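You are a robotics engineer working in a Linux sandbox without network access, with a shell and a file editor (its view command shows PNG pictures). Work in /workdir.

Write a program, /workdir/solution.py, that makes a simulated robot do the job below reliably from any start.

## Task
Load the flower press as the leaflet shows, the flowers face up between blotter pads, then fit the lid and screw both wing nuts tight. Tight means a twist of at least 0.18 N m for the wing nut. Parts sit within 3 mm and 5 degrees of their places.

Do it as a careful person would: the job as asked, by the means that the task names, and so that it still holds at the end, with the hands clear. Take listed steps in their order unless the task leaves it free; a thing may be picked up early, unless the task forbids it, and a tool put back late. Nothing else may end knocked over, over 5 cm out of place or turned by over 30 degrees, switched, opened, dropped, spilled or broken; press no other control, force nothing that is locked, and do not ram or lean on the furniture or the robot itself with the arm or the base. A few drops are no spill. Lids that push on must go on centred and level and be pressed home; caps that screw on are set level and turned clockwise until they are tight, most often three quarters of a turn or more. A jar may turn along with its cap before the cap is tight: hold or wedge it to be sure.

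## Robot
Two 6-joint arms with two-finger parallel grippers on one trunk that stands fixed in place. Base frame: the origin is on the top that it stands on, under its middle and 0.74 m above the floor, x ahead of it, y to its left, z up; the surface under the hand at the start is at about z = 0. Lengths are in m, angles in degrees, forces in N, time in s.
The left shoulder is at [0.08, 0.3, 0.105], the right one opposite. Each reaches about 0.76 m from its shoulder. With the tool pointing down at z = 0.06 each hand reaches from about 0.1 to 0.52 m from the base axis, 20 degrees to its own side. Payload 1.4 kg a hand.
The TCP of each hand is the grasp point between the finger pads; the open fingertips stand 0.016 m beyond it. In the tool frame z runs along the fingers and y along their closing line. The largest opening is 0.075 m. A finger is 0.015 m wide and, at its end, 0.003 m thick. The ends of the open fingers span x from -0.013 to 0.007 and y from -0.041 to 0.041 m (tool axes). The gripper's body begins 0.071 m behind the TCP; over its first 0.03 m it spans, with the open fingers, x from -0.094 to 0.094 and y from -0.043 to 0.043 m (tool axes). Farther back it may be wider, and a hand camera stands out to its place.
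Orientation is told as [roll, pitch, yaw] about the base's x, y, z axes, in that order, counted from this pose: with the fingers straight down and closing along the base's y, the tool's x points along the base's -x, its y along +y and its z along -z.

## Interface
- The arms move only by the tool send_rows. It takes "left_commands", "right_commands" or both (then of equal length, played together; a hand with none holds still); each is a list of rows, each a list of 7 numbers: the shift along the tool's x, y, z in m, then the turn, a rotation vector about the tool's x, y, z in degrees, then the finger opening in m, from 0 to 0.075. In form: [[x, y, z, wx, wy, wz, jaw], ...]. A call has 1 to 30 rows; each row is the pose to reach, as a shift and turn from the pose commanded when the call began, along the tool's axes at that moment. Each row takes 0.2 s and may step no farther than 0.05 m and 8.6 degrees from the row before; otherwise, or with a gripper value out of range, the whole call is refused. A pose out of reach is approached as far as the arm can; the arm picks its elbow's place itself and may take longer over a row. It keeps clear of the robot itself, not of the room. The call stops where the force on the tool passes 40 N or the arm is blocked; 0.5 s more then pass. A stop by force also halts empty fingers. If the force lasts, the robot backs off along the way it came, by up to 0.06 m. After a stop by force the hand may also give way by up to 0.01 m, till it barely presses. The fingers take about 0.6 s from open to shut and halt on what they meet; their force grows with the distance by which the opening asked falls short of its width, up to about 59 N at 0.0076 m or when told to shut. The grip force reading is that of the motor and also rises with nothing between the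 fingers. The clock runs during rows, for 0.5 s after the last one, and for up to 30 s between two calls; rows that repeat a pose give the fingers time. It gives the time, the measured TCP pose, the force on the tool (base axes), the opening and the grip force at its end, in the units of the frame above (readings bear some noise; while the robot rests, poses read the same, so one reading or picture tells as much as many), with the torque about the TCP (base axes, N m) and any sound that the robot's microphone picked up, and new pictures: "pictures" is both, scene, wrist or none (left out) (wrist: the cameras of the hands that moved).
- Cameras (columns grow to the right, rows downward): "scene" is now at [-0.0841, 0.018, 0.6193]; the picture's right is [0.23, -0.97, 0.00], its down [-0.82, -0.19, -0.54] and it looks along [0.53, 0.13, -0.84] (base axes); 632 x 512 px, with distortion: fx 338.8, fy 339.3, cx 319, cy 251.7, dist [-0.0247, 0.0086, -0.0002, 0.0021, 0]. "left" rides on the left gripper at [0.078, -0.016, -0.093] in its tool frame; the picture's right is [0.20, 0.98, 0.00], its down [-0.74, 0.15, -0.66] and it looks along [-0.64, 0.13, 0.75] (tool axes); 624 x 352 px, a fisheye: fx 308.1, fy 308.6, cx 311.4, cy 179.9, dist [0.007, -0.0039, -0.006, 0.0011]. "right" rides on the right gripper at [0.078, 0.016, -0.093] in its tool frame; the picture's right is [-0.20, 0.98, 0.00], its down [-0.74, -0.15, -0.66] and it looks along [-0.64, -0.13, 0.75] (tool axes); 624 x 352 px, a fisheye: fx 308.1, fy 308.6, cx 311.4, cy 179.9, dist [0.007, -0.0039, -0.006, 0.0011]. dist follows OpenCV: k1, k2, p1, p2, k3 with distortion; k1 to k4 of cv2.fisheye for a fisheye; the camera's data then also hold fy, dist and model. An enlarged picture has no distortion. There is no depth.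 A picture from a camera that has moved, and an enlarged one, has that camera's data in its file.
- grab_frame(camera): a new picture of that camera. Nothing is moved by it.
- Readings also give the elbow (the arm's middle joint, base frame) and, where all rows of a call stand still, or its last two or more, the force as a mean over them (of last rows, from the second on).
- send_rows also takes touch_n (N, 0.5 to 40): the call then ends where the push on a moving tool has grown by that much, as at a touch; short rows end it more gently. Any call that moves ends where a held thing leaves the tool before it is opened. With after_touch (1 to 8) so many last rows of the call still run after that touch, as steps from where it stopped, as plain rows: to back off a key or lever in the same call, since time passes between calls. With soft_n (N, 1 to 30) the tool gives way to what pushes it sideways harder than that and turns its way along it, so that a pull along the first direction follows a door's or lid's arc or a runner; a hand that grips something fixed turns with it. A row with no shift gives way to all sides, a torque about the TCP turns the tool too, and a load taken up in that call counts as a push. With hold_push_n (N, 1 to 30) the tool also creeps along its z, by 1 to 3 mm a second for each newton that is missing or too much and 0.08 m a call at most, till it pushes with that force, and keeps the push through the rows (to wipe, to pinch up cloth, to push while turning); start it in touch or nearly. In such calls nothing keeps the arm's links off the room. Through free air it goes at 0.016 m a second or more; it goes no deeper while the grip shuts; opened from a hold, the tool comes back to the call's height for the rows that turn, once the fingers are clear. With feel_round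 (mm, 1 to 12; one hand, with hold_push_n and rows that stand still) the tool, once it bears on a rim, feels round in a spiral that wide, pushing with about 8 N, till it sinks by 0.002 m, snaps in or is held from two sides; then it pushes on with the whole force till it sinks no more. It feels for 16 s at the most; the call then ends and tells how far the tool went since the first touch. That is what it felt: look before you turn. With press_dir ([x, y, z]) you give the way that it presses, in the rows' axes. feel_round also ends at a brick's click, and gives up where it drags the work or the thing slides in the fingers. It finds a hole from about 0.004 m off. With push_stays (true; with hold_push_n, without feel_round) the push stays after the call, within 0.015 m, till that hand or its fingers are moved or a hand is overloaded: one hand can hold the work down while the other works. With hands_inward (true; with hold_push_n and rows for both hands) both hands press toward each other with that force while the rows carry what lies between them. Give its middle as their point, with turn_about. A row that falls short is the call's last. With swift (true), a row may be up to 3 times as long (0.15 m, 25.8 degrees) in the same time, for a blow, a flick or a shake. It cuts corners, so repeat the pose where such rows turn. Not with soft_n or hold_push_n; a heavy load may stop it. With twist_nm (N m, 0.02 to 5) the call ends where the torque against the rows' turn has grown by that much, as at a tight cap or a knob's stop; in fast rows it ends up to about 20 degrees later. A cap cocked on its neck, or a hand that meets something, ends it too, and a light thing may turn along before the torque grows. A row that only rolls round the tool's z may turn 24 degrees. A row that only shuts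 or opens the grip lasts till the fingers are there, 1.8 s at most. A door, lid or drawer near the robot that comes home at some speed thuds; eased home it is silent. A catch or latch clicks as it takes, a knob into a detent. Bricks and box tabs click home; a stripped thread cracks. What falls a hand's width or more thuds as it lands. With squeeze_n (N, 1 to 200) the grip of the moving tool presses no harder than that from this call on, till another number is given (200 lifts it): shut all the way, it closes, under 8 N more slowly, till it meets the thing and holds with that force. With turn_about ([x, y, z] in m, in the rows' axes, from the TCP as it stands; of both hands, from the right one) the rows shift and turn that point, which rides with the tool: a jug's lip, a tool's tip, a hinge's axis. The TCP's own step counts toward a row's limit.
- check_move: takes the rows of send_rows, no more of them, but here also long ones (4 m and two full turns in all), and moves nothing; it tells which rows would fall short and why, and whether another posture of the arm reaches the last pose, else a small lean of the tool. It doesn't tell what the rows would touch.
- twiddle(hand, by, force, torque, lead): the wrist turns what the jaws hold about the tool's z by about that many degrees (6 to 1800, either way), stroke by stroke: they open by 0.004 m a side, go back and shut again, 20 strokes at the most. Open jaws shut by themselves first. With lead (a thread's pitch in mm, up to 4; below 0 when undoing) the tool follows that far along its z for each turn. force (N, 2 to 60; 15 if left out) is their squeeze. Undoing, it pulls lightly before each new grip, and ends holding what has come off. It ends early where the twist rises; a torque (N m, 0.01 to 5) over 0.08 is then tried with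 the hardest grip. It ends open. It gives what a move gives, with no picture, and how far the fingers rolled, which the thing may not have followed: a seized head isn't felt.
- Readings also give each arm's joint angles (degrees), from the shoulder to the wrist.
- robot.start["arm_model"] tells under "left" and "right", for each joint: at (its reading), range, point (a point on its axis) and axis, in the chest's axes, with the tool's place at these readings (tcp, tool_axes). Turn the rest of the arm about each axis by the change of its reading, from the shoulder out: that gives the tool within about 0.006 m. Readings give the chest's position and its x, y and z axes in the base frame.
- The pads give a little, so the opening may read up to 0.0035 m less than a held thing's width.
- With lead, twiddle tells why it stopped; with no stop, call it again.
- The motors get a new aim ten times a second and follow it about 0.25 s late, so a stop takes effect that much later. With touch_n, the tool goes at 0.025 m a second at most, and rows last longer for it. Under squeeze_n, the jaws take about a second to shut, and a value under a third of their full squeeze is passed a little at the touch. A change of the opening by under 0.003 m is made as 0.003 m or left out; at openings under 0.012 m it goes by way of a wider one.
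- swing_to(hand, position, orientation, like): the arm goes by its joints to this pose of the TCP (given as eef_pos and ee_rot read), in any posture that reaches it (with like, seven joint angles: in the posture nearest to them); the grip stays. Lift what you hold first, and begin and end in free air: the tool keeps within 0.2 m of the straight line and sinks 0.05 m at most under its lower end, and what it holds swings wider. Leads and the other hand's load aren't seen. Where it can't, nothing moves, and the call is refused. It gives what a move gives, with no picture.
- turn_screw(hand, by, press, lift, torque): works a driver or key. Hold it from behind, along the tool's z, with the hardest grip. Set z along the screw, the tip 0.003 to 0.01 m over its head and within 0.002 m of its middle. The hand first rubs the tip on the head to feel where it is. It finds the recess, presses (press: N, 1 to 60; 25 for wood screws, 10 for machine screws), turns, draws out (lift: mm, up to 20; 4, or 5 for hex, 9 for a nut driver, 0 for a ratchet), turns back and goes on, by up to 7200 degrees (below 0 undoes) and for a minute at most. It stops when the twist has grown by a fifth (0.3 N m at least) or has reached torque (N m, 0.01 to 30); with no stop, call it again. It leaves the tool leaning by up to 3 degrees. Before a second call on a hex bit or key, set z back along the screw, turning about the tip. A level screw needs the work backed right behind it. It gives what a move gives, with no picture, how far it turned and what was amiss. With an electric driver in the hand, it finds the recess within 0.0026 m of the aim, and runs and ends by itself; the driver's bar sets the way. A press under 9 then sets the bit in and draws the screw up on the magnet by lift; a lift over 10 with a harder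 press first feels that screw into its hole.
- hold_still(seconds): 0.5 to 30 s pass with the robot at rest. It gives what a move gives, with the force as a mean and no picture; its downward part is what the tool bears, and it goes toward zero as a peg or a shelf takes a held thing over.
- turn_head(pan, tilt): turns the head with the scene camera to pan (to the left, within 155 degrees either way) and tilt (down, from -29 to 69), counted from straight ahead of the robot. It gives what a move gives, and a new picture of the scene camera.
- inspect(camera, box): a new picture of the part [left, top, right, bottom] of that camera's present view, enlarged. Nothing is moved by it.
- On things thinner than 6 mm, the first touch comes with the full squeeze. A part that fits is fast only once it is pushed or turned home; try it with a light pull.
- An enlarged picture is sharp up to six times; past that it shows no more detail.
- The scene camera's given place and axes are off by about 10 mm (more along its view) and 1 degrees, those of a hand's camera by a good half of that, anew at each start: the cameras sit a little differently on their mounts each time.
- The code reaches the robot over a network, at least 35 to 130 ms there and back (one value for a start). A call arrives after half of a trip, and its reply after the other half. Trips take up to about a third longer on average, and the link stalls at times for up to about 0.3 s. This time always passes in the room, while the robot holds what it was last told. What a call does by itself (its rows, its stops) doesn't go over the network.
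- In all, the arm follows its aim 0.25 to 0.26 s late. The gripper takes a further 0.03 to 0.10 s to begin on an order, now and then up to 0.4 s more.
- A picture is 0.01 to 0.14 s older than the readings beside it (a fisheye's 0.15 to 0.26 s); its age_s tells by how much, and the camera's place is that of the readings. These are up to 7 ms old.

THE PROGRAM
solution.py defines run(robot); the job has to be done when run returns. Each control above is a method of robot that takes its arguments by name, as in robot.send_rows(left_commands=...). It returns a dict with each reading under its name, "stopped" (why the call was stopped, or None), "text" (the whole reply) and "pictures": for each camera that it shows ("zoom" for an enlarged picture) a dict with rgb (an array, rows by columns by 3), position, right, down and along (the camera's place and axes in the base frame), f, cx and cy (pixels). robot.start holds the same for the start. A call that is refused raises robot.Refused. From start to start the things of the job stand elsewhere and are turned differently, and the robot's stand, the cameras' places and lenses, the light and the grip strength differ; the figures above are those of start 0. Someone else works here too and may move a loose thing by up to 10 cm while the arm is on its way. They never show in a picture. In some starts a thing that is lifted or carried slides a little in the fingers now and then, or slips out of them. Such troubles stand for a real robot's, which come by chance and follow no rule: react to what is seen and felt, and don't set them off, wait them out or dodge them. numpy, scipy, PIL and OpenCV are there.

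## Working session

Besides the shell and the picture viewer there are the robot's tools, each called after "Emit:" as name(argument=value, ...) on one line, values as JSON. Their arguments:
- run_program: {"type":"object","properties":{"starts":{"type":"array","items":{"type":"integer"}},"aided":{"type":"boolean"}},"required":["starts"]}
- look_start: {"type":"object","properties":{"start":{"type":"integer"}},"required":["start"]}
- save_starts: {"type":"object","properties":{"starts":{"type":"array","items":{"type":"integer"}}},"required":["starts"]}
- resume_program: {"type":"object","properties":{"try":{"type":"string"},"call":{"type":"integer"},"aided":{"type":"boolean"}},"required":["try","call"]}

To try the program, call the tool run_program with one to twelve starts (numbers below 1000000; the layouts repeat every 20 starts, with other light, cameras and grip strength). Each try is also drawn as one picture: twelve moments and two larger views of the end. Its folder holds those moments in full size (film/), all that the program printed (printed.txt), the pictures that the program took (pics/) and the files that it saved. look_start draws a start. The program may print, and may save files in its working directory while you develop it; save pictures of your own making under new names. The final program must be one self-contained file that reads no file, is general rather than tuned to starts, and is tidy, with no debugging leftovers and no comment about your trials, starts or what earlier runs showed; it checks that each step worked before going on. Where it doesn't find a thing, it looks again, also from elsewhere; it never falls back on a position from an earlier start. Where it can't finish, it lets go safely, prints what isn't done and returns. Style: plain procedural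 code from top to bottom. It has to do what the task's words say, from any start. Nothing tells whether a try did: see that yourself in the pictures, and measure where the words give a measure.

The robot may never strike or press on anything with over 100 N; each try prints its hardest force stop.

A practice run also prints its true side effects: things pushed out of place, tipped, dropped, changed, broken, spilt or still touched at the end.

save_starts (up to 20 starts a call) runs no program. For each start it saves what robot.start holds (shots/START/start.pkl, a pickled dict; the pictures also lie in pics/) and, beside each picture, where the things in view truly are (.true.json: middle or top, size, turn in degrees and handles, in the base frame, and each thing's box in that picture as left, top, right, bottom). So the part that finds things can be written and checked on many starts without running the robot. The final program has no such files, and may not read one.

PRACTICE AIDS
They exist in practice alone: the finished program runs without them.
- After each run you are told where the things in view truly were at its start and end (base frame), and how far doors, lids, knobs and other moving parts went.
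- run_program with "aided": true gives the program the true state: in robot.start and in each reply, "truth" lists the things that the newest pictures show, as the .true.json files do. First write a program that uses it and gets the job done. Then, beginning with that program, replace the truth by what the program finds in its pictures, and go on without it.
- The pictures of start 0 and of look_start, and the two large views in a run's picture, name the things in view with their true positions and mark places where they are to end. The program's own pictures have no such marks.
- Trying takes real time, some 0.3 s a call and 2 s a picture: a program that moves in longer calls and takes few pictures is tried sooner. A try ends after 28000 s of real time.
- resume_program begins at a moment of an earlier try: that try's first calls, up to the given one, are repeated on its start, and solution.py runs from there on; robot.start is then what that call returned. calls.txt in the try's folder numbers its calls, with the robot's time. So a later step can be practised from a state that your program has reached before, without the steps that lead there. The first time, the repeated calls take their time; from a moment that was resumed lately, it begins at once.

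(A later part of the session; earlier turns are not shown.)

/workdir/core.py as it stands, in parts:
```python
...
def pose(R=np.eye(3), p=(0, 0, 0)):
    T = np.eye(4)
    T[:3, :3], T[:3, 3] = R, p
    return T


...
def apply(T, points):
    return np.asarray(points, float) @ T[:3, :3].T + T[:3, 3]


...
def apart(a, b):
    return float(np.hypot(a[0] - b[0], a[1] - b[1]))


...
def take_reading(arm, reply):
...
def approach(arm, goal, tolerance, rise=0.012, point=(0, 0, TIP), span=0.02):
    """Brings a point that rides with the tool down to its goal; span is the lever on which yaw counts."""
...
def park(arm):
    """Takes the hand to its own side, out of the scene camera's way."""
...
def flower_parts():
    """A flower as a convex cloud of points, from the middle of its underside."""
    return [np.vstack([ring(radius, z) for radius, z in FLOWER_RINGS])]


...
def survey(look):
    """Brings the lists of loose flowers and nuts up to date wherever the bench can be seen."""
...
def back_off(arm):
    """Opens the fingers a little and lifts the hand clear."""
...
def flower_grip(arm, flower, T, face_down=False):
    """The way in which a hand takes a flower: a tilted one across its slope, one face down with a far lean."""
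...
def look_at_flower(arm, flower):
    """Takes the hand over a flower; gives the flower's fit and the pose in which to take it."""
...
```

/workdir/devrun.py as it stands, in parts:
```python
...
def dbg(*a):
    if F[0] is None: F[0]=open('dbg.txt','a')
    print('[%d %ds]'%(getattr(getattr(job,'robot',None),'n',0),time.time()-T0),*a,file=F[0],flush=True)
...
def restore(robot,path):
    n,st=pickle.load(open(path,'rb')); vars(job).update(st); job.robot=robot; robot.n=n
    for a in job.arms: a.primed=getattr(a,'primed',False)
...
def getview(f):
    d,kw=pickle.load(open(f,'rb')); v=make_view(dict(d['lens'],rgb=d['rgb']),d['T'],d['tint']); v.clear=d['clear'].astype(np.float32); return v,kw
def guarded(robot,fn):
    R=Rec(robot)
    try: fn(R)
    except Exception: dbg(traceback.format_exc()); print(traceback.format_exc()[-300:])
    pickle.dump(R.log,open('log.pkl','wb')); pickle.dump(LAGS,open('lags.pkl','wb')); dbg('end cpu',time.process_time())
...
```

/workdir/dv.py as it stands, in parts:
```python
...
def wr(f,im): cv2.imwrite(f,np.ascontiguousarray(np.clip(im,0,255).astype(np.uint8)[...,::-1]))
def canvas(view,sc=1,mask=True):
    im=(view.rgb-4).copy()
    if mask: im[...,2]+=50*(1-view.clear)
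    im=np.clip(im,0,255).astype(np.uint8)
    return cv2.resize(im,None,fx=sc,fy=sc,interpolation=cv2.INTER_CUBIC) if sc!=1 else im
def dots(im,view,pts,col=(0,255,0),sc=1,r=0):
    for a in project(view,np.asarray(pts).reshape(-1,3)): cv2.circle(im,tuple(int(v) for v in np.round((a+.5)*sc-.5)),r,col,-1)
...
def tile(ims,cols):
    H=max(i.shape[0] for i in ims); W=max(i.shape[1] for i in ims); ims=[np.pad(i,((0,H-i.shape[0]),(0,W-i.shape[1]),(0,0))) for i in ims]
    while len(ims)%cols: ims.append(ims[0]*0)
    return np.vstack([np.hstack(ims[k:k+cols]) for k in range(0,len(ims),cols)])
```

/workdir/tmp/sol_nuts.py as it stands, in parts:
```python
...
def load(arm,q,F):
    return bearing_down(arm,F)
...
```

Emit:
resume_program(try="024_start0", call=44, aided=true)

```text
start 0: the program ran to its end; ended at 328 s after 101 calls; force stops 0; side effects: press chrysanthemum0 broken; picture: runs/025_start0/film.png
truly, at the start (base frame, m): press base middle [0.327, 0.12, 0.052], turned -90.0 degrees; blotter pad middle [0.191, 0.36, 0.019], turned -90.0 degrees; yellow chrysanthemum head middle [0.218, -0.026, 0.013], turned 138.0 degrees; yellow chrysanthemum head middle [0.493, -0.238, 0.008], turned -89.0 degrees; yellow chrysanthemum head middle [0.149, 0.006, 0.011], turned -134.0 degrees; blotter pad middle [0.275, 0.36, 0.019], turned -90.0 degrees; purple aster head middle [0.377, -0.24, 0.009], turned 158.0 degrees; purple aster head middle [0.335, -0.025, 0.013], turned -74.0 degrees; purple aster head middle [0.478, -0.151, 0.013], turned -167.0 degrees; blotter pad middle [0.359, 0.36, 0.019], turned -90.0 degrees; pink daisy head middle [0.385, -0.174, 0.013], turned -83.0 degrees; pink daisy head middle [0.322, -0.117, 0.013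], turned 149.0 degrees; pink daisy head middle [0.418, -0.074, 0.013], turned 89.0 degrees; blotter pad middle [0.443, 0.36, 0.019], turned -90.0 degrees; press lid middle [0.439, 0.12, 0.014], turned -90.0 degrees; wing nut middle [0.219, 0.153, 0.017], turned -133.0 degrees
truly, at the end (base frame, m): press base middle [0.327, 0.12, 0.052], turned -90.0 degrees; blotter pad middle [0.191, 0.36, 0.019], turned -90.0 degrees; yellow chrysanthemum head middle [0.218, -0.026, 0.013], turned 132.0 degrees; yellow chrysanthemum head middle [0.493, -0.238, 0.008], turned -89.0 degrees; yellow chrysanthemum head middle [0.146, 0.008, 0.01], turned -130.0 degrees; blotter pad middle [0.275, 0.36, 0.019], turned -90.0 degrees; purple aster head middle [0.377, -0.24, 0.009], turned 158.0 degrees; purple aster head middle [0.332, -0.021, 0.013], turned -74.0 degrees; purple aster head middle [0.484, -0.15, 0.012], turned -173.0 degrees; blotter pad middle [0.359, 0.36, 0.019], turned -90.0 degrees; pink daisy head middle [0.385, -0.174, 0.013], turned -83.0 degrees; pink daisy head middle [0.325, -0.115, 0.013], turned 140.0 degrees; pink daisy head middle [0.418, -0.074, 0.013], turned 89.0 degrees; blotter pad middle [0.443, 0.36, 0.019], turned -90.0 degrees; press lid middle [0.439, 0.12, 0.014], turned -90.0 degrees; wing nut middle [0.219, 0.153, 0.017], turned -133.0 degrees
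```

```bash
cd /workdir; grep -vE "glide|see " runs/025_start0/dbg.txt | cut -c1-170
```

```text
[45 96s]    one 0.054 {'squeeze_n': 200} dt 1.1 0.054 0.2
[46 96s]    one 0.0315 {'squeeze_n': 200} dt 1.1 0.0319 0.1
[47 97s]    one 0.054 {'squeeze_n': 200} dt 1.0 0.054 0.1
[48 98s]    one 0.0315 {'squeeze_n': 3} dt 2.1 0.0319 0.1
[49 99s]    one 0.054 {'squeeze_n': 3} dt 1.1 0.054 0.0
[50 101s]    one 0.0 {'squeeze_n': 3} dt 3.8 0.0 0.0
[51 102s]    one 0.054 {'squeeze_n': 3} dt 1.3 0.054 0.0
[55 112s] FLOWER yellow [ 0.2199 -0.0254  0.0125] None [('yellow chrysanthemum head', [0.218, -0.026, 0.013])]
[56 114s]    one 0.0315 {'squeeze_n': 3} dt 2.2 0.0315 11.5
[57 114s] !! call 57 send_rows stopped in row 1 (left hand): the held thing left the tool; the commanded pose is now the measured one []
[57 114s]    one 0.0315 {} dt 0.6 0.0304 4.2
[58 116s]    jaw 0.054 {} dt 1.2 0.0543 0.0
[59 118s]    one 0.0315 {'squeeze_n': 3} dt 2.1 0.0331 10.6
[60 119s] !! call 60 send_rows stopped in row 1 (left hand): the held thing left the tool; the commanded pose is now the measured one []
[60 119s]    one 0.0315 {} dt 0.5 0.0308 3.9
[61 121s]    jaw 0.054 {} dt 1.3 0.0536 0.0
[62 123s]    one 0.0315 {'squeeze_n': 3} dt 2.2 0.0319 6.7
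[63 123s] !! call 63 send_rows stopped in row 1 (left hand): the held thing left the tool; the commanded pose is now the measured one []
[63 123s]    one 0.0315 {} dt 0.5 0.0315 4.0
[64 125s]    jaw 0.054 {} dt 1.3 0.0543 0.1
[65 127s]    one 0.0315 {'squeeze_n': 3} dt 2.1 0.0323 4.6
[66 128s]    one 0.0315 {} dt 0.8 0.0319 3.3
[67 130s]    jaw 0.054 {} dt 1.3 0.054 0.2
[68 131s]    one 0.041 {'squeeze_n': 3} dt 1.4 0.041 0.1
[69 132s]    one 0.0378 {'squeeze_n': 3} dt 0.9 0.0372 0.1
[70 134s]    one 0.0346 {'squeeze_n': 3} dt 1.4 0.0346 2.6
[71 136s]    one 0.0314 {'squeeze_n': 3} dt 1.4 0.0319 1.7
[72 138s]    jaw 0.054 {} dt 1.2 0.054 0.1
[73 139s]    one 0.041 {'squeeze_n': 3} dt 1.5 0.0407 0.1
[74 140s]    one 0.0378 {'squeeze_n': 3} dt 1.4 0.0369 0.0
[75 142s]    one 0.0346 {'squeeze_n': 3} dt 1.4 0.0331 0.7
[76 144s]    one 0.0314 {'squeeze_n': 3} dt 1.5 0.0312 0.0
[77 146s]    jaw 0.054 {} dt 1.3 0.0543 0.0
[84 165s] FLOWER purple [ 0.336  -0.0254  0.0125] 0.028 [('purple aster head', [0.335, -0.025, 0.013])]
[85 166s]    one 0.0408 {'squeeze_n': 20} dt 1.6 0.0422 0.0
[86 167s]    one 0.0376 {'squeeze_n': 20} dt 1.1 0.0391 0.1
[87 168s]    one 0.0344 {'squeeze_n': 20} dt 0.9 0.0338 1.9
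[88 169s]    one 0.0312 {'squeeze_n': 20} dt 1.1 0.0315 3.6
[89 171s]    one 0.028 {'squeeze_n': 20} dt 0.9 0.0289 9.2
[90 173s]    lifted 0.0289 8.8
[92 178s]    jaw 0.054 {} dt 1.3 0.054 0.1
[99 209s] FLOWER pink [ 0.3218 -0.1176  0.0125] 0.026 [('pink daisy head', [0.322, -0.117, 0.013])]
[100 210s]    one 0.0388 {'squeeze_n': 20} dt 1.5 0.0391 0.1
[101 211s]    one 0.0356 {'squeeze_n': 20} dt 1.4 0.0353 1.0
[102 212s]    one 0.0324 {'squeeze_n': 20} dt 1.0 0.0327 2.5
[103 212s]    one 0.0292 {'squeeze_n': 20} dt 1.1 0.0296 5.3
[104 213s]    one 0.026 {'squeeze_n': 20} dt 1.1 0.027 8.6
[105 215s]    lifted 0.0274 9.1
[107 220s]    jaw 0.054 {} dt 1.2 0.0543 0.1
[115 287s] FLOWER purple [ 0.4791 -0.1546  0.0125] 0.0295 [('purple aster head', [0.478, -0.151, 0.013])]
[116 288s]    one 0.0423 {'squeeze_n': 20} dt 1.2 0.0422 0.1
[117 289s]    one 0.0391 {'squeeze_n': 20} dt 1.4 0.0391 0.1
[118 291s]    one 0.0359 {'squeeze_n': 20} dt 1.4 0.0369 0.1
[119 292s]    one 0.0327 {'squeeze_n': 20} dt 1.1 0.0331 2.2
[120 294s] !! call 120 send_rows stopped in row 1 (right hand): the held thing left the tool; the commanded pose is now the measured one []
[120 294s]    one 0.0295 {'squeeze_n': 20} dt 1.2 0.0274 8.6
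[121 297s]    lifted 0.0289 0.0
[123 302s]    jaw 0.054 {} dt 1.3 0.054 0.1
[134 329s] FLOWER yellow [0.1495 0.0073 0.0135] 0.0315 [('yellow chrysanthemum head', [0.149, 0.006, 0.011])]
[135 330s]    one 0.0443 {'squeeze_n': 20} dt 1.1 0.0441 0.1
[136 331s]    one 0.0411 {'squeeze_n': 20} dt 1.4 0.041 0.0
[137 332s]    one 0.0379 {'squeeze_n': 20} dt 0.8 0.038 0.1
[138 333s] !! call 138 send_rows stopped in row 1 (left hand): the held thing left the tool; the commanded pose is now the measured one []
[138 333s]    one 0.0347 {'squeeze_n': 20} dt 1.1 0.0334 2.1
[139 334s]    one 0.0315 {'squeeze_n': 20} dt 1.1 0.0296 7.0
[140 337s]    lifted 0.0327 0.1
[142 345s]    jaw 0.054 {} dt 2.1 0.0536 0.0
[144 349s] !! call 144 send_rows None [('left hand out of reach, approached as far as the arm can', "row 9 (row 9: the arm would meet the robot's body; short by 0.029 m a
[144 349s] FAIL the left hand fell short
[145 350s] end cpu 7.725221954
```

```bash
cd /workdir && cat > solution.py <<'EOF'
import sys; sys.path.insert(0,'/workdir')
from devrun import *
def one(arm,o,rows=1,**k):
    t=job.robot.last['time']; r=job.robot.r.send_rows(**{arm.name+'_commands':[[0.]*6+[o]]*rows},**k); job.robot.last=r; take_reading(arm,r); arm.jaw=o
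    return '%.1fs %.1f/%.1f%s'%(r['time']-t,arm.width*1000,r[arm.name+'_grasp_force'],'!' if r['stopped'] else '')
def still(arm):
    r=job.robot.hold_still(seconds=0.5); return '(%.1f/%.1f)'%(r[arm.name+'_width']*1000,r[arm.name+'_grasp_force'])
def main(R):
    restore(R,'/workdir/runs/024_start0/ck_cal.pkl')
    a=job.left
    for s in (1,2,3,5,7,9): dbg(s,one(a,0.054,squeeze_n=200),one(a,0.03,squeeze_n=s))
    one(a,0.054,squeeze_n=200)
    for place,mode in (((.218,-.026),'steps'),((.335,-.025),0.026),((.322,-.117),0.023),((.418,-.074),3),((.385,-.174),1),((.478,-.151),2)):
        try:
            survey(scene_view)
            f=min(job.things,key=lambda t:apart(t.p,place))
            g=[flower_grip(arm,f,pose(p=f.p-FLOWER_MIDDLE)) for arm in job.arms]
            arm=min(filter(None,g),key=lambda g:g.cost).arm
            park(job.right if arm is job.left else job.left)
            fit,grip=look_at_flower(arm,f); approach(arm,grip,0.0014,0.014)
            dbg('FLOWER',f.kind,f.p,mode,arm.name)
            if mode=='steps':
                for rep in range(6):
                    dbg('  ',[one(arm,o,squeeze_n=3) for o in (0.0416,0.0384,0.0352,0.032)],still(arm),one(arm,0.054,2))
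            elif mode<0.1:
                dbg('  ',[one(arm,float(round(o,4)),squeeze_n=30) for o in np.arange(mode,0.043,0.0032)[::-1]],still(arm),still(arm),one(arm,0.054,2))
            else:
                for rep in range(6):
                    dbg('  ',one(arm,0.0,squeeze_n=mode),still(arm),still(arm),one(arm,0.054,2))
            back_off(arm); park(arm)
        except (Mishap,Trouble) as e: dbg('FAIL',e); [back_off(x) for x in job.arms]
def run(robot): guarded(robot,main)
EOF
```

```text
(no output)
```

Emit:
resume_program(try="024_start0", call=44)

```text
start 0: the program ran to its end; ended at 451 s after 189 calls; force stops 0; side effects: press chrysanthemum0 broken; press daisy1 broken; picture: runs/026_start0/film.png
truly, at the start (base frame, m): press base middle [0.327, 0.12, 0.052], turned -90.0 degrees; blotter pad middle [0.191, 0.36, 0.019], turned -90.0 degrees; yellow chrysanthemum head middle [0.218, -0.026, 0.013], turned 138.0 degrees; yellow chrysanthemum head middle [0.493, -0.238, 0.008], turned -89.0 degrees; yellow chrysanthemum head middle [0.149, 0.006, 0.011], turned -134.0 degrees; blotter pad middle [0.275, 0.36, 0.019], turned -90.0 degrees; purple aster head middle [0.377, -0.24, 0.009], turned 158.0 degrees; purple aster head middle [0.335, -0.025, 0.013], turned -74.0 degrees; purple aster head middle [0.478, -0.151, 0.013], turned -167.0 degrees; blotter pad middle [0.359, 0.36, 0.019], turned -90.0 degrees; pink daisy head middle [0.385, -0.174, 0.013], turned -83.0 degrees; pink daisy head middle [0.322, -0.117, 0.013], turned 149.0 degrees; pink daisy head middle [0.418, -0.074, 0.013], turned 89.0 degrees; blotter pad middle [0.443, 0.36, 0.019], turned -90.0 degrees; press lid middle [0.439, 0.12, 0.014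], turned -90.0 degrees; wing nut middle [0.219, 0.153, 0.017], turned -133.0 degrees
truly, at the end (base frame, m): press base middle [0.327, 0.12, 0.052], turned -90.0 degrees; blotter pad middle [0.191, 0.36, 0.019], turned -90.0 degrees; yellow chrysanthemum head middle [0.218, -0.025, 0.013], turned 131.0 degrees; yellow chrysanthemum head middle [0.493, -0.238, 0.008], turned -89.0 degrees; yellow chrysanthemum head middle [0.149, 0.006, 0.011], turned -134.0 degrees; blotter pad middle [0.275, 0.36, 0.019], turned -90.0 degrees; purple aster head middle [0.377, -0.24, 0.009], turned 158.0 degrees; purple aster head middle [0.336, -0.025, 0.013], turned -69.0 degrees; purple aster head middle [0.48, -0.153, 0.013], turned -176.0 degrees; blotter pad middle [0.359, 0.36, 0.019], turned -90.0 degrees; pink daisy head middle [0.385, -0.174, 0.013], turned -84.0 degrees; pink daisy head middle [0.324, -0.115, 0.013], turned 141.0 degrees; pink daisy head middle [0.416, -0.074, 0.013], turned 83.0 degrees; blotter pad middle [0.443, 0.36, 0.019], turned -90.0 degrees; press lid middle [0.439, 0.12, 0.014], turned -90.0 degrees; wing nut middle [0.219, 0.153, 0.017], turned -133.0 degrees
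```

```bash
cd /workdir; grep -vE "glide|see " runs/026_start0/dbg.txt | cut -c1-190
```

```text
[44 1s] 1 1.1s 54.0/0.2 2.3s 30.0/0.1
[44 3s] 2 1.0s 54.0/0.1 2.3s 28.9/0.1
[44 5s] 3 1.0s 54.0/0.0 2.3s 28.9/0.0
[44 7s] 5 1.1s 54.0/0.0 2.0s 30.0/0.0
[44 9s] 7 1.1s 54.0/0.0 2.1s 30.0/0.1
[44 10s] 9 1.0s 54.0/0.0 2.8s 28.9/0.0
[48 19s] FLOWER yellow [ 0.2197 -0.0258  0.0125] steps left
[49 28s]    ['1.5s 41.0/0.0', '1.4s 36.9/0.2', '1.6s 33.8/2.7', '1.3s 29.6/5.1!'] (25.8/20.7) 1.2s 54.0/0.0
[50 34s]    ['1.7s 41.0/0.1', '1.4s 37.2/0.2', '1.3s 36.1/0.1', '0.9s 30.4/1.8'] (30.4/1.2) 1.3s 54.3/0.0
[51 40s]    ['1.3s 42.6/0.0', '1.3s 38.4/0.1', '0.9s 34.6/0.0', '1.4s 30.4/0.6'] (30.4/0.4) 1.3s 53.6/0.0
[52 45s]    ['1.4s 40.7/0.1', '0.9s 36.5/0.0', '1.1s 33.4/0.1', '1.4s 32.7/0.0'] (32.7/0.0) 1.3s 54.0/0.1
[53 50s]    ['1.5s 40.7/0.1', '1.4s 36.9/0.0', '0.8s 32.7/0.1', '1.4s 32.7/0.1'] (32.7/0.1) 1.2s 53.6/0.0
[54 55s]    ['1.5s 40.7/0.1', '1.4s 36.5/0.0', '1.3s 35.7/0.1', '1.4s 31.5/0.2'] (31.5/0.0) 1.2s 53.6/0.1
[61 69s] FLOWER purple [ 0.3354 -0.0254  0.0125] 0.026 left
[63 77s]    ['1.0s 43.7/0.1', '0.9s 38.8/0.1', '1.4s 35.7/0.1', '1.0s 32.3/2.6!', '1.1s 29.3/6.5!', '0.9s 27.0/9.6'] (27.0/10.1) (27.0/9.9) 1.2s 54.0/0.1
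[75 105s] FLOWER pink [ 0.3218 -0.1174  0.0125] 0.023 right
[77 116s]    ['1.0s 44.1/0.0', '1.1s 39.1/0.1', '1.0s 34.2/1.8', '1.5s 32.7/0.1', '1.0s 28.9/2.6!', '1.1s 27.0/5.4', '0.8s 23.9/11.6'] (23.9/11.7) (23.9/12.2) 1.3s 54.0/0.0
[84 165s] FLOWER pink [ 0.419  -0.0766  0.0125] 3 right
[86 171s]    1.9s 33.4/7.4 (32.7/2.6) (32.7/2.3) 1.2s 53.6/0.1
[88 179s]    2.1s 31.9/4.3 (31.5/3.7) (31.5/3.3) 1.3s 54.3/0.2
[90 185s]    2.1s 32.7/5.3 (31.9/2.9) (31.9/2.6) 1.2s 54.0/0.0
[92 190s]    2.1s 31.9/4.3 (31.5/3.5) (31.5/3.1) 1.3s 53.6/0.0
[94 197s]    2.0s 31.9/7.3 (31.5/3.6) (31.5/3.6) 1.3s 54.3/0.0
[96 202s]    2.1s 32.3/4.5 (31.9/2.9) (31.9/2.6) 1.3s 54.0/0.0
[103 223s] FLOWER pink [ 0.3846 -0.1764  0.0125] 1 right
[105 228s]    2.1s 32.7/3.9 (32.7/1.8) (32.7/1.8) 1.2s 54.3/0.1
[107 234s]    2.7s 31.2/4.2 (31.2/3.6) (31.2/3.4) 1.3s 54.0/0.1
[109 239s]    1.9s 33.1/6.0 (32.3/2.2) (32.3/2.0) 1.3s 54.3/0.0
[111 245s]    2.0s 33.4/11.0 (31.9/2.4) (31.9/2.7) 1.3s 54.0/0.1
[113 251s]    2.6s 31.5/3.6 (31.5/3.3) (31.5/3.4) 1.3s 53.6/0.1
[115 256s]    2.0s 34.6/0.3 (34.6/0.8) (34.6/0.6) 1.3s 53.6/0.1
[125 283s] FLOWER purple [ 0.4783 -0.1545  0.0125] 2 right
[127 289s]    2.1s 35.0/1.1 (30.4/4.8) (30.4/4.8) 1.2s 54.3/0.0
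[129 295s]    2.1s 33.1/8.1 (31.9/3.1) (31.9/2.7) 1.3s 54.0/0.1
[131 301s]    2.1s 32.7/9.3 (31.5/3.1) (31.5/3.6) 1.3s 53.6/0.0
[133 308s]    2.0s 31.9/7.8 (31.2/3.2) (31.2/3.6) 1.3s 54.3/0.0
[135 313s]    2.2s 33.1/10.3 (31.9/2.3) (31.9/3.1) 1.2s 54.0/0.0
[137 320s]    2.1s 32.7/9.5 (31.5/3.1) (31.5/3.4) 1.3s 53.6/0.0
[139 326s] end cpu 10.251831717
```

```bash
cd /workdir && cat > solution.py <<'EOF'
import sys; sys.path.insert(0,'/workdir')
from devrun import *
def one(arm,o,rows=1,**k):
    t=job.robot.last['time']; r=job.robot.r.send_rows(**{arm.name+'_commands':[[0.]*6+[o]]*rows},**k); job.robot.last=r; take_reading(arm,r); arm.jaw=o
    return '%.1fs %.1f/%.1f%s'%(r['time']-t,arm.width*1000,r[arm.name+'_grasp_force'],'!' if r['stopped'] else '')
def still(arm):
    r=job.robot.r.hold_still(seconds=0.5); job.robot.last=r; return '(%.1f/%.1f%s)'%(r[arm.name+'_width']*1000,r[arm.name+'_grasp_force'],'!' if r['stopped'] else '')
def main(R):
    restore(R,'/workdir/runs/024_start0/ck_cal.pkl')
    a=job.left
    for place,mode in (((.218,-.026),(0.0,2)),((.335,-.025),(0.0335,1)),((.322,-.117),(0.0335,3)),((.418,-.074),(0.032,1)),((.385,-.174),(0.041,1))):
        try:
            survey(scene_view)
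            f=min(job.things,key=lambda t:apart(t.p,place))
            g=[flower_grip(arm,f,pose(p=f.p-FLOWER_MIDDLE)) for arm in job.arms]
            arm=min(filter(None,g),key=lambda g:g.cost).arm
            park(job.right if arm is job.left else job.left)
            fit,grip=look_at_flower(arm,f); approach(arm,grip,0.0014,0.014)
            dbg('FLOWER',f.kind,f.p,mode,arm.name)
            for rep in range(12):
                if mode[0]==0: dbg('  ',one(arm,0.0,squeeze_n=mode[1]),still(arm),one(arm,0.054,2),still(arm))
                else: dbg('  ',one(arm,mode[0],squeeze_n=3),still(arm),one(arm,0.0,squeeze_n=mode[1]),still(arm),one(arm,0.054,2),still(arm))
            back_off(arm); park(arm)
        except (Mishap,Trouble) as e: dbg('FAIL',e); [back_off(x) for x in job.arms]
def run(robot): guarded(robot,main)
EOF
```

```text
(no output)
```

Emit:
resume_program(try="024_start0", call=44)

```text
start 0: the program ran to its end; ended at 684 s after 374 calls; force stops 0; side effects: press aster1 broken; press daisy1 broken; picture: runs/027_start0/film.png
truly, at the start (base frame, m): press base middle [0.327, 0.12, 0.052], turned -90.0 degrees; blotter pad middle [0.191, 0.36, 0.019], turned -90.0 degrees; yellow chrysanthemum head middle [0.218, -0.026, 0.013], turned 138.0 degrees; yellow chrysanthemum head middle [0.493, -0.238, 0.008], turned -89.0 degrees; yellow chrysanthemum head middle [0.149, 0.006, 0.011], turned -134.0 degrees; blotter pad middle [0.275, 0.36, 0.019], turned -90.0 degrees; purple aster head middle [0.377, -0.24, 0.009], turned 158.0 degrees; purple aster head middle [0.335, -0.025, 0.013], turned -74.0 degrees; purple aster head middle [0.478, -0.151, 0.013], turned -167.0 degrees; blotter pad middle [0.359,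 0.36, 0.019], turned -90.0 degrees; pink daisy head middle [0.385, -0.174, 0.013], turned -83.0 degrees; pink daisy head middle [0.322, -0.117, 0.013], turned 149.0 degrees; pink daisy head middle [0.418, -0.074, 0.013], turned 89.0 degrees; blotter pad middle [0.443, 0.36, 0.019], turned -90.0 degrees; press lid middle [0.439, 0.12, 0.014], turned -90.0 degrees; wing nut middle [0.219, 0.153, 0.017], turned -133.0 degrees
truly, at the end (base frame, m): press base middle [0.327, 0.12, 0.052], turned -90.0 degrees; blotter pad middle [0.191, 0.36, 0.019], turned -90.0 degrees; yellow chrysanthemum head middle [0.218, -0.026, 0.013], turned 134.0 degrees; yellow chrysanthemum head middle [0.493, -0.239, 0.008], turned -89.0 degrees; yellow chrysanthemum head middle [0.149, 0.006, 0.011], turned -134.0 degrees; blotter pad middle [0.275, 0.36, 0.019], turned -90.0 degrees; purple aster head middle [0.377, -0.24, 0.009], turned 158.0 degrees; purple aster head middle [0.336, -0.024, 0.013], turned -69.0 degrees; purple aster head middle [0.478, -0.151, 0.013], turned -167.0 degrees; blotter pad middle [0.359, 0.36, 0.019], turned -90.0 degrees; pink daisy head middle [0.385, -0.174, 0.013], turned -84.0 degrees; pink daisy head middle [0.324, -0.114, 0.013], turned 141.0 degrees; pink daisy head middle [0.419, -0.073, 0.013], turned 82.0 degrees; blotter pad middle [0.443, 0.36, 0.019], turned -90.0 degrees; press lid middle [0.439, 0.12, 0.014], turned -90.0 degrees; wing nut middle [0.219, 0.153, 0.017], turned -133.0 degrees
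```

```bash
cd /workdir; grep -vE "glide|see " runs/027_start0/dbg.txt | sed -E 's/^\[[0-9]+ [0-9]+s\] +//; s/ [0-9.]+s 5[0-9].*$//' | cut -c1-100
```

```text
FLOWER yellow [ 0.2196 -0.0253  0.0125] (0.0, 2) left
2.1s 32.7/3.4 (32.7/2.5)
2.6s 30.8/5.3 (30.4/4.0)
2.0s 34.6/1.2 (30.0/4.9)
2.3s 33.4/1.3 (33.4/1.4)
2.0s 32.7/10.2 (31.2/3.7)
2.1s 33.8/1.2 (33.8/1.3)
2.1s 33.1/10.7 (31.5/3.5)
2.0s 32.7/6.3 (31.9/2.9)
2.1s 33.4/2.5 (33.4/1.4)
2.0s 32.7/4.7 (31.9/3.4)
2.3s 32.3/2.2 (32.7/2.4)
2.0s 32.3/4.6 (31.9/3.2)
FLOWER purple [ 0.3358 -0.0253  0.0125] (0.0335, 1) left
2.8s 33.1/0.1! (33.1/0.1) 1.4s 28.5/4.0 (28.5/4.1)
2.1s 31.9/1.5 (31.9/1.4) 0.8s 31.9/0.9 (31.9/0.7)
2.1s 31.9/1.0 (31.9/0.7) 0.9s 31.9/0.6 (31.9/1.4)
2.1s 31.9/0.9 (31.9/1.0) 0.9s 31.9/1.1 (31.9/1.1)
2.0s 32.3/0.5 (32.3/0.4) 0.9s 32.3/0.7 (32.3/1.0)
2.0s 32.3/0.7 (32.3/0.6) 0.9s 32.3/0.8 (32.3/0.6)
2.0s 32.7/1.3 (32.7/0.3) 0.9s 32.7/0.6 (32.7/0.3)
2.1s 32.7/0.4 (32.7/0.9) 0.9s 32.7/0.9 (32.7/1.0)
2.1s 31.9/1.0 (31.9/1.3) 0.9s 31.9/1.3 (31.9/1.2)
1.8s 33.1/0.9 (32.7/0.6) 1.2s 29.3/3.1 (29.3/3.1)
2.1s 32.7/0.7 (32.7/0.4) 0.9s 32.7/0.0 (32.7/0.7)
2.1s 32.7/0.7 (32.7/0.5) 0.8s 32.7/0.4 (32.7/0.7)
FLOWER pink [ 0.3218 -0.1177  0.0125] (0.0335, 3) right
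2.3s 25.8/14.0! (33.4/0.5) 0.9s 30.0/1.3 (30.0/2.1)
2.1s 31.9/0.6 (31.9/0.4) 1.6s 27.4/4.8 (27.4/5.4)
2.0s 33.4/0.0 (33.4/0.0) 1.1s 29.6/2.0 (30.0/2.4)
1.9s 33.1/0.6 (33.1/0.4) 1.8s 28.1/4.0 (28.1/3.7)
1.8s 33.4/0.1 (33.4/0.1) 1.1s 29.6/1.9 (29.6/2.0)
2.1s 33.1/1.2 (33.1/0.2) 1.7s 27.0/6.5 (27.0/6.5)
2.1s 31.9/0.6 (31.9/0.6) 1.0s 28.5/3.0 (28.5/2.9)
2.1s 32.7/0.9 (32.7/0.6) 1.6s 27.7/4.1 (27.7/4.9)
2.1s 31.9/0.7 (31.9/1.0) 1.6s 27.7/4.7 (27.7/4.9)
2.1s 31.9/1.4 (31.9/0.4) 1.6s 30.4/2.1 (26.6/7.1)
2.1s 31.9/0.9 (31.9/0.3) 1.6s 27.4/4.5 (27.4/5.6)
2.1s 32.7/0.9 (32.7/0.5) 1.6s 27.7/5.2 (27.7/4.8)
FLOWER pink [ 0.4188 -0.0762  0.0125] (0.032, 1) right
2.0s 33.1/11.2 (31.5/3.3) 0.8s 31.5/3.3 (31.5/2.9)
2.0s 31.9/6.3 (31.5/3.7) 0.9s 31.5/4.0 (31.5/3.8)
2.1s 32.7/5.3 (31.9/2.8) 0.9s 31.9/3.0 (31.9/2.8)
2.1s 31.9/4.2 (31.5/2.8) 0.9s 31.5/3.3 (31.5/3.0)
2.1s 32.3/8.1 (31.5/3.4) 0.8s 31.5/2.9 (31.5/3.3)
2.1s 32.3/4.4 (31.9/2.5) 0.9s 31.9/2.5 (31.9/2.4)
2.1s 31.9/4.8 (31.5/3.6) 0.9s 31.5/2.9 (31.5/2.9)
2.1s 32.7/10.7 (31.5/3.6) 0.9s 31.5/3.8 (31.5/3.8)
2.5s 31.9/11.7 (30.4/4.5) 0.9s 30.4/4.8 (30.4/3.8)
2.1s 31.9/7.9 (31.2/3.8) 0.9s 31.2/3.3 (31.2/3.6)
2.0s 33.1/13.1 (30.4/4.4) 0.8s 30.4/5.0 (30.4/4.8)
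2.1s 32.3/4.9 (31.9/3.3) 0.9s 31.9/2.4 (31.9/1.8)
FLOWER pink [ 0.3844 -0.176   0.0125] (0.041, 1) right
1.6s 41.0/0.1 (41.0/0.1) 1.2s 32.7/7.5 (31.5/2.7)
1.4s 40.7/0.1 (40.7/0.0) 1.3s 33.8/1.1 (33.8/1.5)
1.5s 41.8/0.1 (41.8/0.1) 1.5s 35.0/0.8 (30.0/4.1)
1.5s 39.1/0.1 (42.2/0.0) 1.3s 33.4/1.6 (33.4/0.9)
1.4s 39.1/0.1 (39.1/0.1) 1.6s 31.2/2.4 (31.5/2.7)
1.4s 41.4/0.1 (41.4/0.0) 1.3s 34.6/0.1 (34.6/0.8)
1.5s 40.7/0.1 (40.7/0.1) 1.3s 33.8/1.3 (33.8/0.9)
1.5s 40.7/0.1 (40.7/0.1) 1.1s 35.0/0.7 (35.0/0.6)
1.4s 40.7/0.1 (40.7/0.2) 1.2s 35.0/0.7 (31.5/3.4)
1.5s 41.4/0.0 (41.4/0.0) 1.3s 34.6/1.0 (34.6/0.9)
1.5s 39.5/0.0 (39.5/0.0) 1.3s 33.4/0.9 (33.4/1.5)
1.2s 41.4/0.0 (41.4/0.1) 1.3s 34.6/0.4 (34.6/0.9)
end cpu 9.195146087
```

```bash
cd /workdir && cat > tmp/pinch2.py <<'EOF'
import sys,pickle,glob,numpy as np
W=[]
for f in sorted(glob.glob('runs/*/log.pkl')):
    if int(f[5:8])>=25: continue
    log=pickle.load(open(f,'rb'))
    for i,(n,name,kw,r) in enumerate(log):
        if kw.get('squeeze_n') is not None and kw['squeeze_n']<10:
            a='left' if 'left_commands' in kw else 'right'
            if kw[a+'_commands'][-1][6]!=0: continue
            ws=[(r[a+'_width'],r[a+'_grasp_force'])]
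            for x in log[i+1:]:
                if x[1]!='send_rows' or a+'_commands' not in x[2]: continue
                if x[2][a+'_commands'][-1][6]>0 or x[3]['stopped']: break
                ws.append((x[3][a+'_width'],x[3][a+'_grasp_force']))
            if ws[0][0]>0.02: W.append((min(w for w,_ in ws)*1000,f[5:-8],n,kw['squeeze_n'],round(r[a+'_ee_rot'][1]),ws[:4]))
W.sort(); print(len(W)); 
for w in W[:14]: print(w)
print(np.percentile([w[0] for w in W],[5,25,50,75,95]))
EOF
python3 tmp/pinch2.py
```

```text
Traceback (most recent call last):
  File "/workdir/tmp/pinch2.py", line 7, in <module>
    if kw.get('squeeze_n') is not None and kw['squeeze_n']<10:
       ^^^^^^
AttributeError: 'numpy.ndarray' object has no attribute 'get'
```

```bash
cd /workdir && sed -i 's/if int(f\[5:8\])>=25: continue/if int(f[5:8])>=25 or int(f[5:8])<9: continue/' tmp/pinch2.py && python3 tmp/pinch2.py
```

```text
155
(0.0, '013_start6', 692, 3, 2, [(0.0357, 4.4), (0.0, 39.2)])
(1.0, '013_start6', 705, 3, 2, [(0.0374, 2.1), (0.001, 0.0)])
(23.900000000000002, '024_start0', 64, 3, -39, [(0.0315, 11.8), (0.0243, 7.6), (0.0243, 7.2), (0.0239, 6.8)])
(25.8, '024_start0', 83, 3, 1, [(0.0258, 7.3), (0.0258, 7.5), (0.0258, 6.5), (0.0258, 6.5)])
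(27.400000000000002, '016_start4', 399, 3, 1, [(0.0313, 2.0), (0.0274, 6.5), (0.0274, 7.0), (0.0274, 6.9)])
(28.299999999999997, '024_start6', 47, 3, -40, [(0.0294, 18.9), (0.0283, 6.4), (0.0283, 6.2), (0.0283, 6.3)])
(29.3, '013_start0', 255, 3, -1, [(0.0334, 2.3), (0.0293, 5.9)])
(29.4, '013_start6', 403, 3, 2, [(0.0329, 2.3), (0.0294, 6.4)])
(29.4, '024_start6', 98, 3, -39, [(0.0294, 5.5), (0.0294, 5.3), (0.0294, 5.3), (0.0294, 5.4)])
(29.6, '016_start0', 282, 3, -3, [(0.0296, 6.6), (0.0296, 6.5), (0.0296, 6.0)])
(29.6, '024_start0', 52, 3, 0, [(0.0296, 2.2)])
(29.7, '013_start11', 164, 3, 1, [(0.0344, 1.7), (0.0297, 5.5), (0.0297, 6.6), (0.0297, 6.0)])
(29.7, '024_start6', 78, 3, -41, [(0.0301, 5.6), (0.0297, 4.4), (0.0297, 4.2), (0.0297, 3.8)])
(29.7, '024_start6', 121, 3, -39, [(0.0297, 5.0), (0.0297, 4.7), (0.0297, 4.4), (0.0297, 4.3)])
[29.4  30.4  31.5  31.8  32.56]
```

```bash
cd /workdir && for r in 024_start6 024_start11; do echo $r; grep -E "see |  T |MISHAP|width" runs/$r/dbg.txt | grep -B3 -A3 -E "see .* True (True|False) " | cut -c1-165 | head -42; done
```

```text
024_start6
[45 119s] see yellow 0.98 0.94 False True [-2.6  -0.85  1.84] [ 296.15 -128.61    9.85] tilt 1
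[47 127s] width 0.0294 18.9
[56 212s]      T [([0.498, -0.06, 0.013], -3.0, 0), ([0.396, -0.136, 0.013], -145.0, 0), ([0.321, -0.125, 0.013], -8.0, 180)]
[59 218s] see yellow 0.94 0.66 True True [ 1.46 -2.09 -1.24] [ 323.46 -126.09    7.26] tilt 4
[61 221s] see yellow 0.89 0.60 True True [-1.17 -0.81 -0.29] [ 321.54 -126.86    7.7 ] tilt 4
[63 225s] width 0.0308 4.2
[71 310s]      T [([0.498, -0.06, 0.013], -3.0, 0), ([0.396, -0.136, 0.013], -145.0, 0), ([0.313, -0.127, 0.013], 141.0, 0)]
[74 315s] see yellow 0.98 0.92 False True [ 3.46 -1.49 -3.17] [ 317.46 -127.49    5.33] tilt 4
--
[96 428s] see purple 0.98 1.00 False True [ 1.09  0.74 -0.4 ] [ 234.74 -102.4     7.58] tilt 1
[98 433s] width 0.0294 5.5
[107 458s]      T [([0.303, -0.03, 0.013], -56.0, 180), ([0.382, -0.035, 0.013], -108.0, 0), ([0.492, -0.186, 0.01], 24.0, 23)]
[110 464s] see purple 0.97 0.90 True True [ 2.24 -1.88 -5.88] [308.24 -31.88   2.62] tilt 8
[112 468s] see purple 0.73 0.34 False False [5.06 5.49 1.29] [313.28 -26.71   1.31] tilt 28
[112 468s] MISHAP the flower is no longer where it was
[114 470s]      T [([0.221, 0.024, 0.013], -87.0, 0), ([0.27, -0.187, 0.01], 85.0, 22), ([0.44, -0.04, 0.013], -101.0, 0)]
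024_start11
[49 138s] see yellow 0.98 1.00 False True [0.05 0.86 0.29] [234.09   2.98   8.33] tilt 2
[51 143s] width 0.033 13.2
[60 168s]      T [([0.272, -0.131, 0.013], -166.0, 180), ([0.341, -0.212, 0.013], 9.0, 0), ([0.275, -0.232, 0.012], -160.0, 30)]
[63 173s] see yellow 0.97 0.83 True True [ 0.9  -0.71 -2.82] [ 280.9  -126.71    5.68] tilt 8
[65 177s] see yellow 0.96 0.80 True True [ 1.44  1.08 -2.25] [ 281.02 -127.46    5.75] tilt 4
[68 184s] width 0.0 5.0
[68 184s] MISHAP the flower was not gripped
[71 188s]      T [([0.291, -0.126, 0.013], -164.0, 180), ([0.341, -0.212, 0.013], 9.0, 0), ([0.275, -0.232, 0.012], -160.0, 30)]
--
[92 281s] see purple 0.98 0.92 False True [ 0.03  0.94 -0.28] [237.93 -59.01   7.74] tilt 2
[94 286s] width 0.0304 4.2
[104 315s]      T [([0.249, -0.047, 0.013], 149.0, 180), ([0.322, -0.073, 0.013], -90.0, 0), ([0.447, -0.182, 0.013], 65.0, 0)]
[107 322s] see purple 0.98 0.94 True True [ 3.   -2.51 -5.26] [259.   -46.51   3.24] tilt 8
[109 328s] width 0.0321 3.6
[115 339s]      T [([0.198, 0.0, 0.013], 141.0, 180), ([0.322, -0.073, 0.013], -90.0, 0), ([0.447, -0.182, 0.013], 65.0, 0)]
[118 342s] see purple 0.97 0.92 True True [ 0.05 -0.51 -3.97] [207.78   0.84   4.03] tilt 8
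[120 345s] see purple 0.96 0.86 True True [-1.    0.61  1.41] [206.78   1.44   5.45] tilt 1
[122 349s] width 0.0316 3.0
[131 377s]      T [([0.212, -0.205, 0.013], -15.0, 0), ([0.141, 0.011, 0.009], 28.0, 19), ([0.454, -0.023, 0.013], 115.0, 0)]
[135 384s] see pink 0.97 0.86 False True [ 2.59 -0.53 -2.46] [150.59  13.47   6.04] tilt 20
```

```bash
cd /workdir && sed -n 1,200p dv.py | head -60; ls runs/024_start6/views | tr '\n' ' ' | cut -c1-900; echo; ls runs/024_start11/views | tr '\n' ' '| cut -c1-900
```

```text
import sys; sys.path.insert(0,'/workdir')
import core
from core import *
import json, pickle, glob, time, copy
np.set_printoptions(suppress=True,linewidth=170,precision=4)
def load(f):
    p=json.load(open(f.replace('.png','.json'))); p['rgb']=cv2.imread(f)[...,::-1].copy(); return p
def wr(f,im): cv2.imwrite(f,np.ascontiguousarray(np.clip(im,0,255).astype(np.uint8)[...,::-1]))
def canvas(view,sc=1,mask=True):
    im=(view.rgb-4).copy()
    if mask: im[...,2]+=50*(1-view.clear)
    im=np.clip(im,0,255).astype(np.uint8)
    return cv2.resize(im,None,fx=sc,fy=sc,interpolation=cv2.INTER_CUBIC) if sc!=1 else im
def dots(im,view,pts,col=(0,255,0),sc=1,r=0):
    for a in project(view,np.asarray(pts).reshape(-1,3)): cv2.circle(im,tuple(int(v) for v in np.round((a+.5)*sc-.5)),r,col,-1)
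def drawslab(im,view,kind,T,col=(0,255,0),sc=1,**o):
    dots(im,view,outline_points(view,placed(T,slab_edges(kind,apply(inverse(T),view.T[:3,3]),**o)))[0],col,sc,1 if sc>1 else 0)
def tile(ims,cols):
    H=max(i.shape[0] for i in ims); W=max(i.shape[1] for i in ims); ims=[np.pad(i,((0,H-i.shape[0]),(0,W-i.shape[1]),(0,0))) for i in ims]
    while len(ims)%cols: ims.append(ims[0]*0)
    return np.vstack([np.hstack(ims[k:k+cols]) for k in range(0,len(ims),cols)])
0039_001_survey.pkl 0041_002_survey.pkl 0043_003_flower.pkl 0045_004_flower.pkl 0052_005_side.pkl 0057_006_survey.pkl 0059_007_flower.pkl 0061_008_flower.pkl 0067_009_side.pkl 0072_010_survey.pkl 0074_011_flower.pkl 0076_012_flower.pkl 0082_013_side.pkl 0087_014_survey.pkl 0089_015_flower.pkl 0092_016_survey.pkl 0094_017_flower.pkl 0096_018_flower.pkl 0102_019_side.pkl 0108_020_survey.pkl 0110_021_flower.pkl 0112_022_flower.pkl 0115_023_survey.pkl 0117_024_flower.pkl 0119_025_flower.pkl 0125_026_side.pkl 0131_027_survey.pkl 0134_028_nut.pkl 0134_029_nut.pkl 0136_030_nut.pkl 0136_031_nut.pkl 0144_032_survey.pkl 0146_033_nut.pkl 0146_034_nut.pkl 0155_035_survey.pkl 0158_036_nut.pkl 0158_037_nut.pkl 0160_038_nut.pkl 0160_039_nut.pkl 0168_040_survey.pkl 0170_041_nut.pkl 0170_042_nut.pkl 0178_043_survey.pkl 0181_044_nut.pkl 0181_045_nut.pkl 0190_046_survey.pkl 0192_047_nut.pkl 0192_048_nut.pk

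0043_001_survey.pkl 0045_002_survey.pkl 0047_003_flower.pkl 0049_004_flower.pkl 0055_005_side.pkl 0061_006_survey.pkl 0063_007_flower.pkl 0065_008_flower.pkl 0072_009_survey.pkl 0075_010_flower.pkl 0077_011_flower.pkl 0083_012_side.pkl 0088_013_survey.pkl 0090_014_flower.pkl 0092_015_flower.pkl 0099_016_side.pkl 0105_017_survey.pkl 0107_018_flower.pkl 0111_019_heldflower.pkl 0116_020_survey.pkl 0118_021_flower.pkl 0120_022_flower.pkl 0126_023_side.pkl 0132_024_survey.pkl 0135_025_flower.pkl 0137_026_flower.pkl 0141_027_heldflower.pkl 0146_028_survey.pkl 0149_029_nut.pkl 0149_030_nut.pkl 0151_031_nut.pkl 0151_032_nut.pkl 0156_033_survey.pkl 0159_034_nut.pkl 0159_035_nut.pkl 0161_036_nut.pkl 0161_037_nut.pkl 0166_038_survey.pkl 0169_039_nut.pkl 0169_040_nut.pkl 0171_041_nut.pkl 0171_042_nut.pkl 
```

```bash
cd /workdir && cat > tmp/fd.py <<'EOF'
from devrun import *
fs=['024_start6/views/0059_007','024_start6/views/0061_008','024_start6/views/0110_021','024_start6/views/0112_022','024_start11/views/0063_007','024_start11/views/0065_008','024_start11/views/0107_018','024_start11/views/0120_022']
ims=[]
for f in fs:
    v,kw=getview('runs/'+f+'_flower.pkl'); im=canvas(v)
    T=kw['T']; dots(im,v,apply(T,flower_parts()[0]*(1,1,-1)+FLOWER_H*UP),(0,255,255),1,1); dots(im,v,apply(T,[FLOWER_H*UP]),(255,0,0),1,3)
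    ims.append(cv2.resize(im,None,fx=.6,fy=.6,interpolation=cv2.INTER_AREA))
wr('tmp/a.png',tile(ims,4))
EOF
PYTHONPATH=. python3 tmp/fd.py
```

```text
Traceback (most recent call last):
  File "/workdir/tmp/fd.py", line 1, in <module>
    from devrun import *
  File "/workdir/devrun.py", line 3, in <module>
    from dv import *
  File "/workdir/dv.py", line 2, in <module>
    import core
  File "/workdir/core.py", line 9, in <module>
    import cv2
ModuleNotFoundError: No module named 'cv2'
```

View /workdir/tmp/a.png

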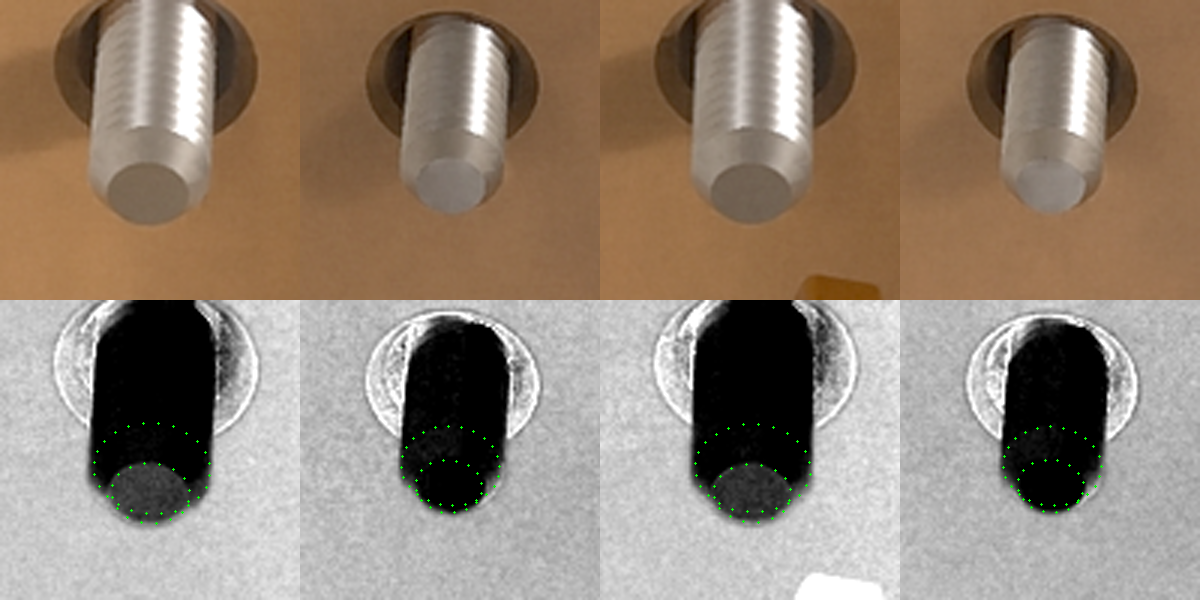

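```bash
cd /workdir && sed -i '1i import sys; sys.path.insert(0,"/workdir")' tmp/fd.py && python3 tmp/fd.py
```

```text
(no output)
```

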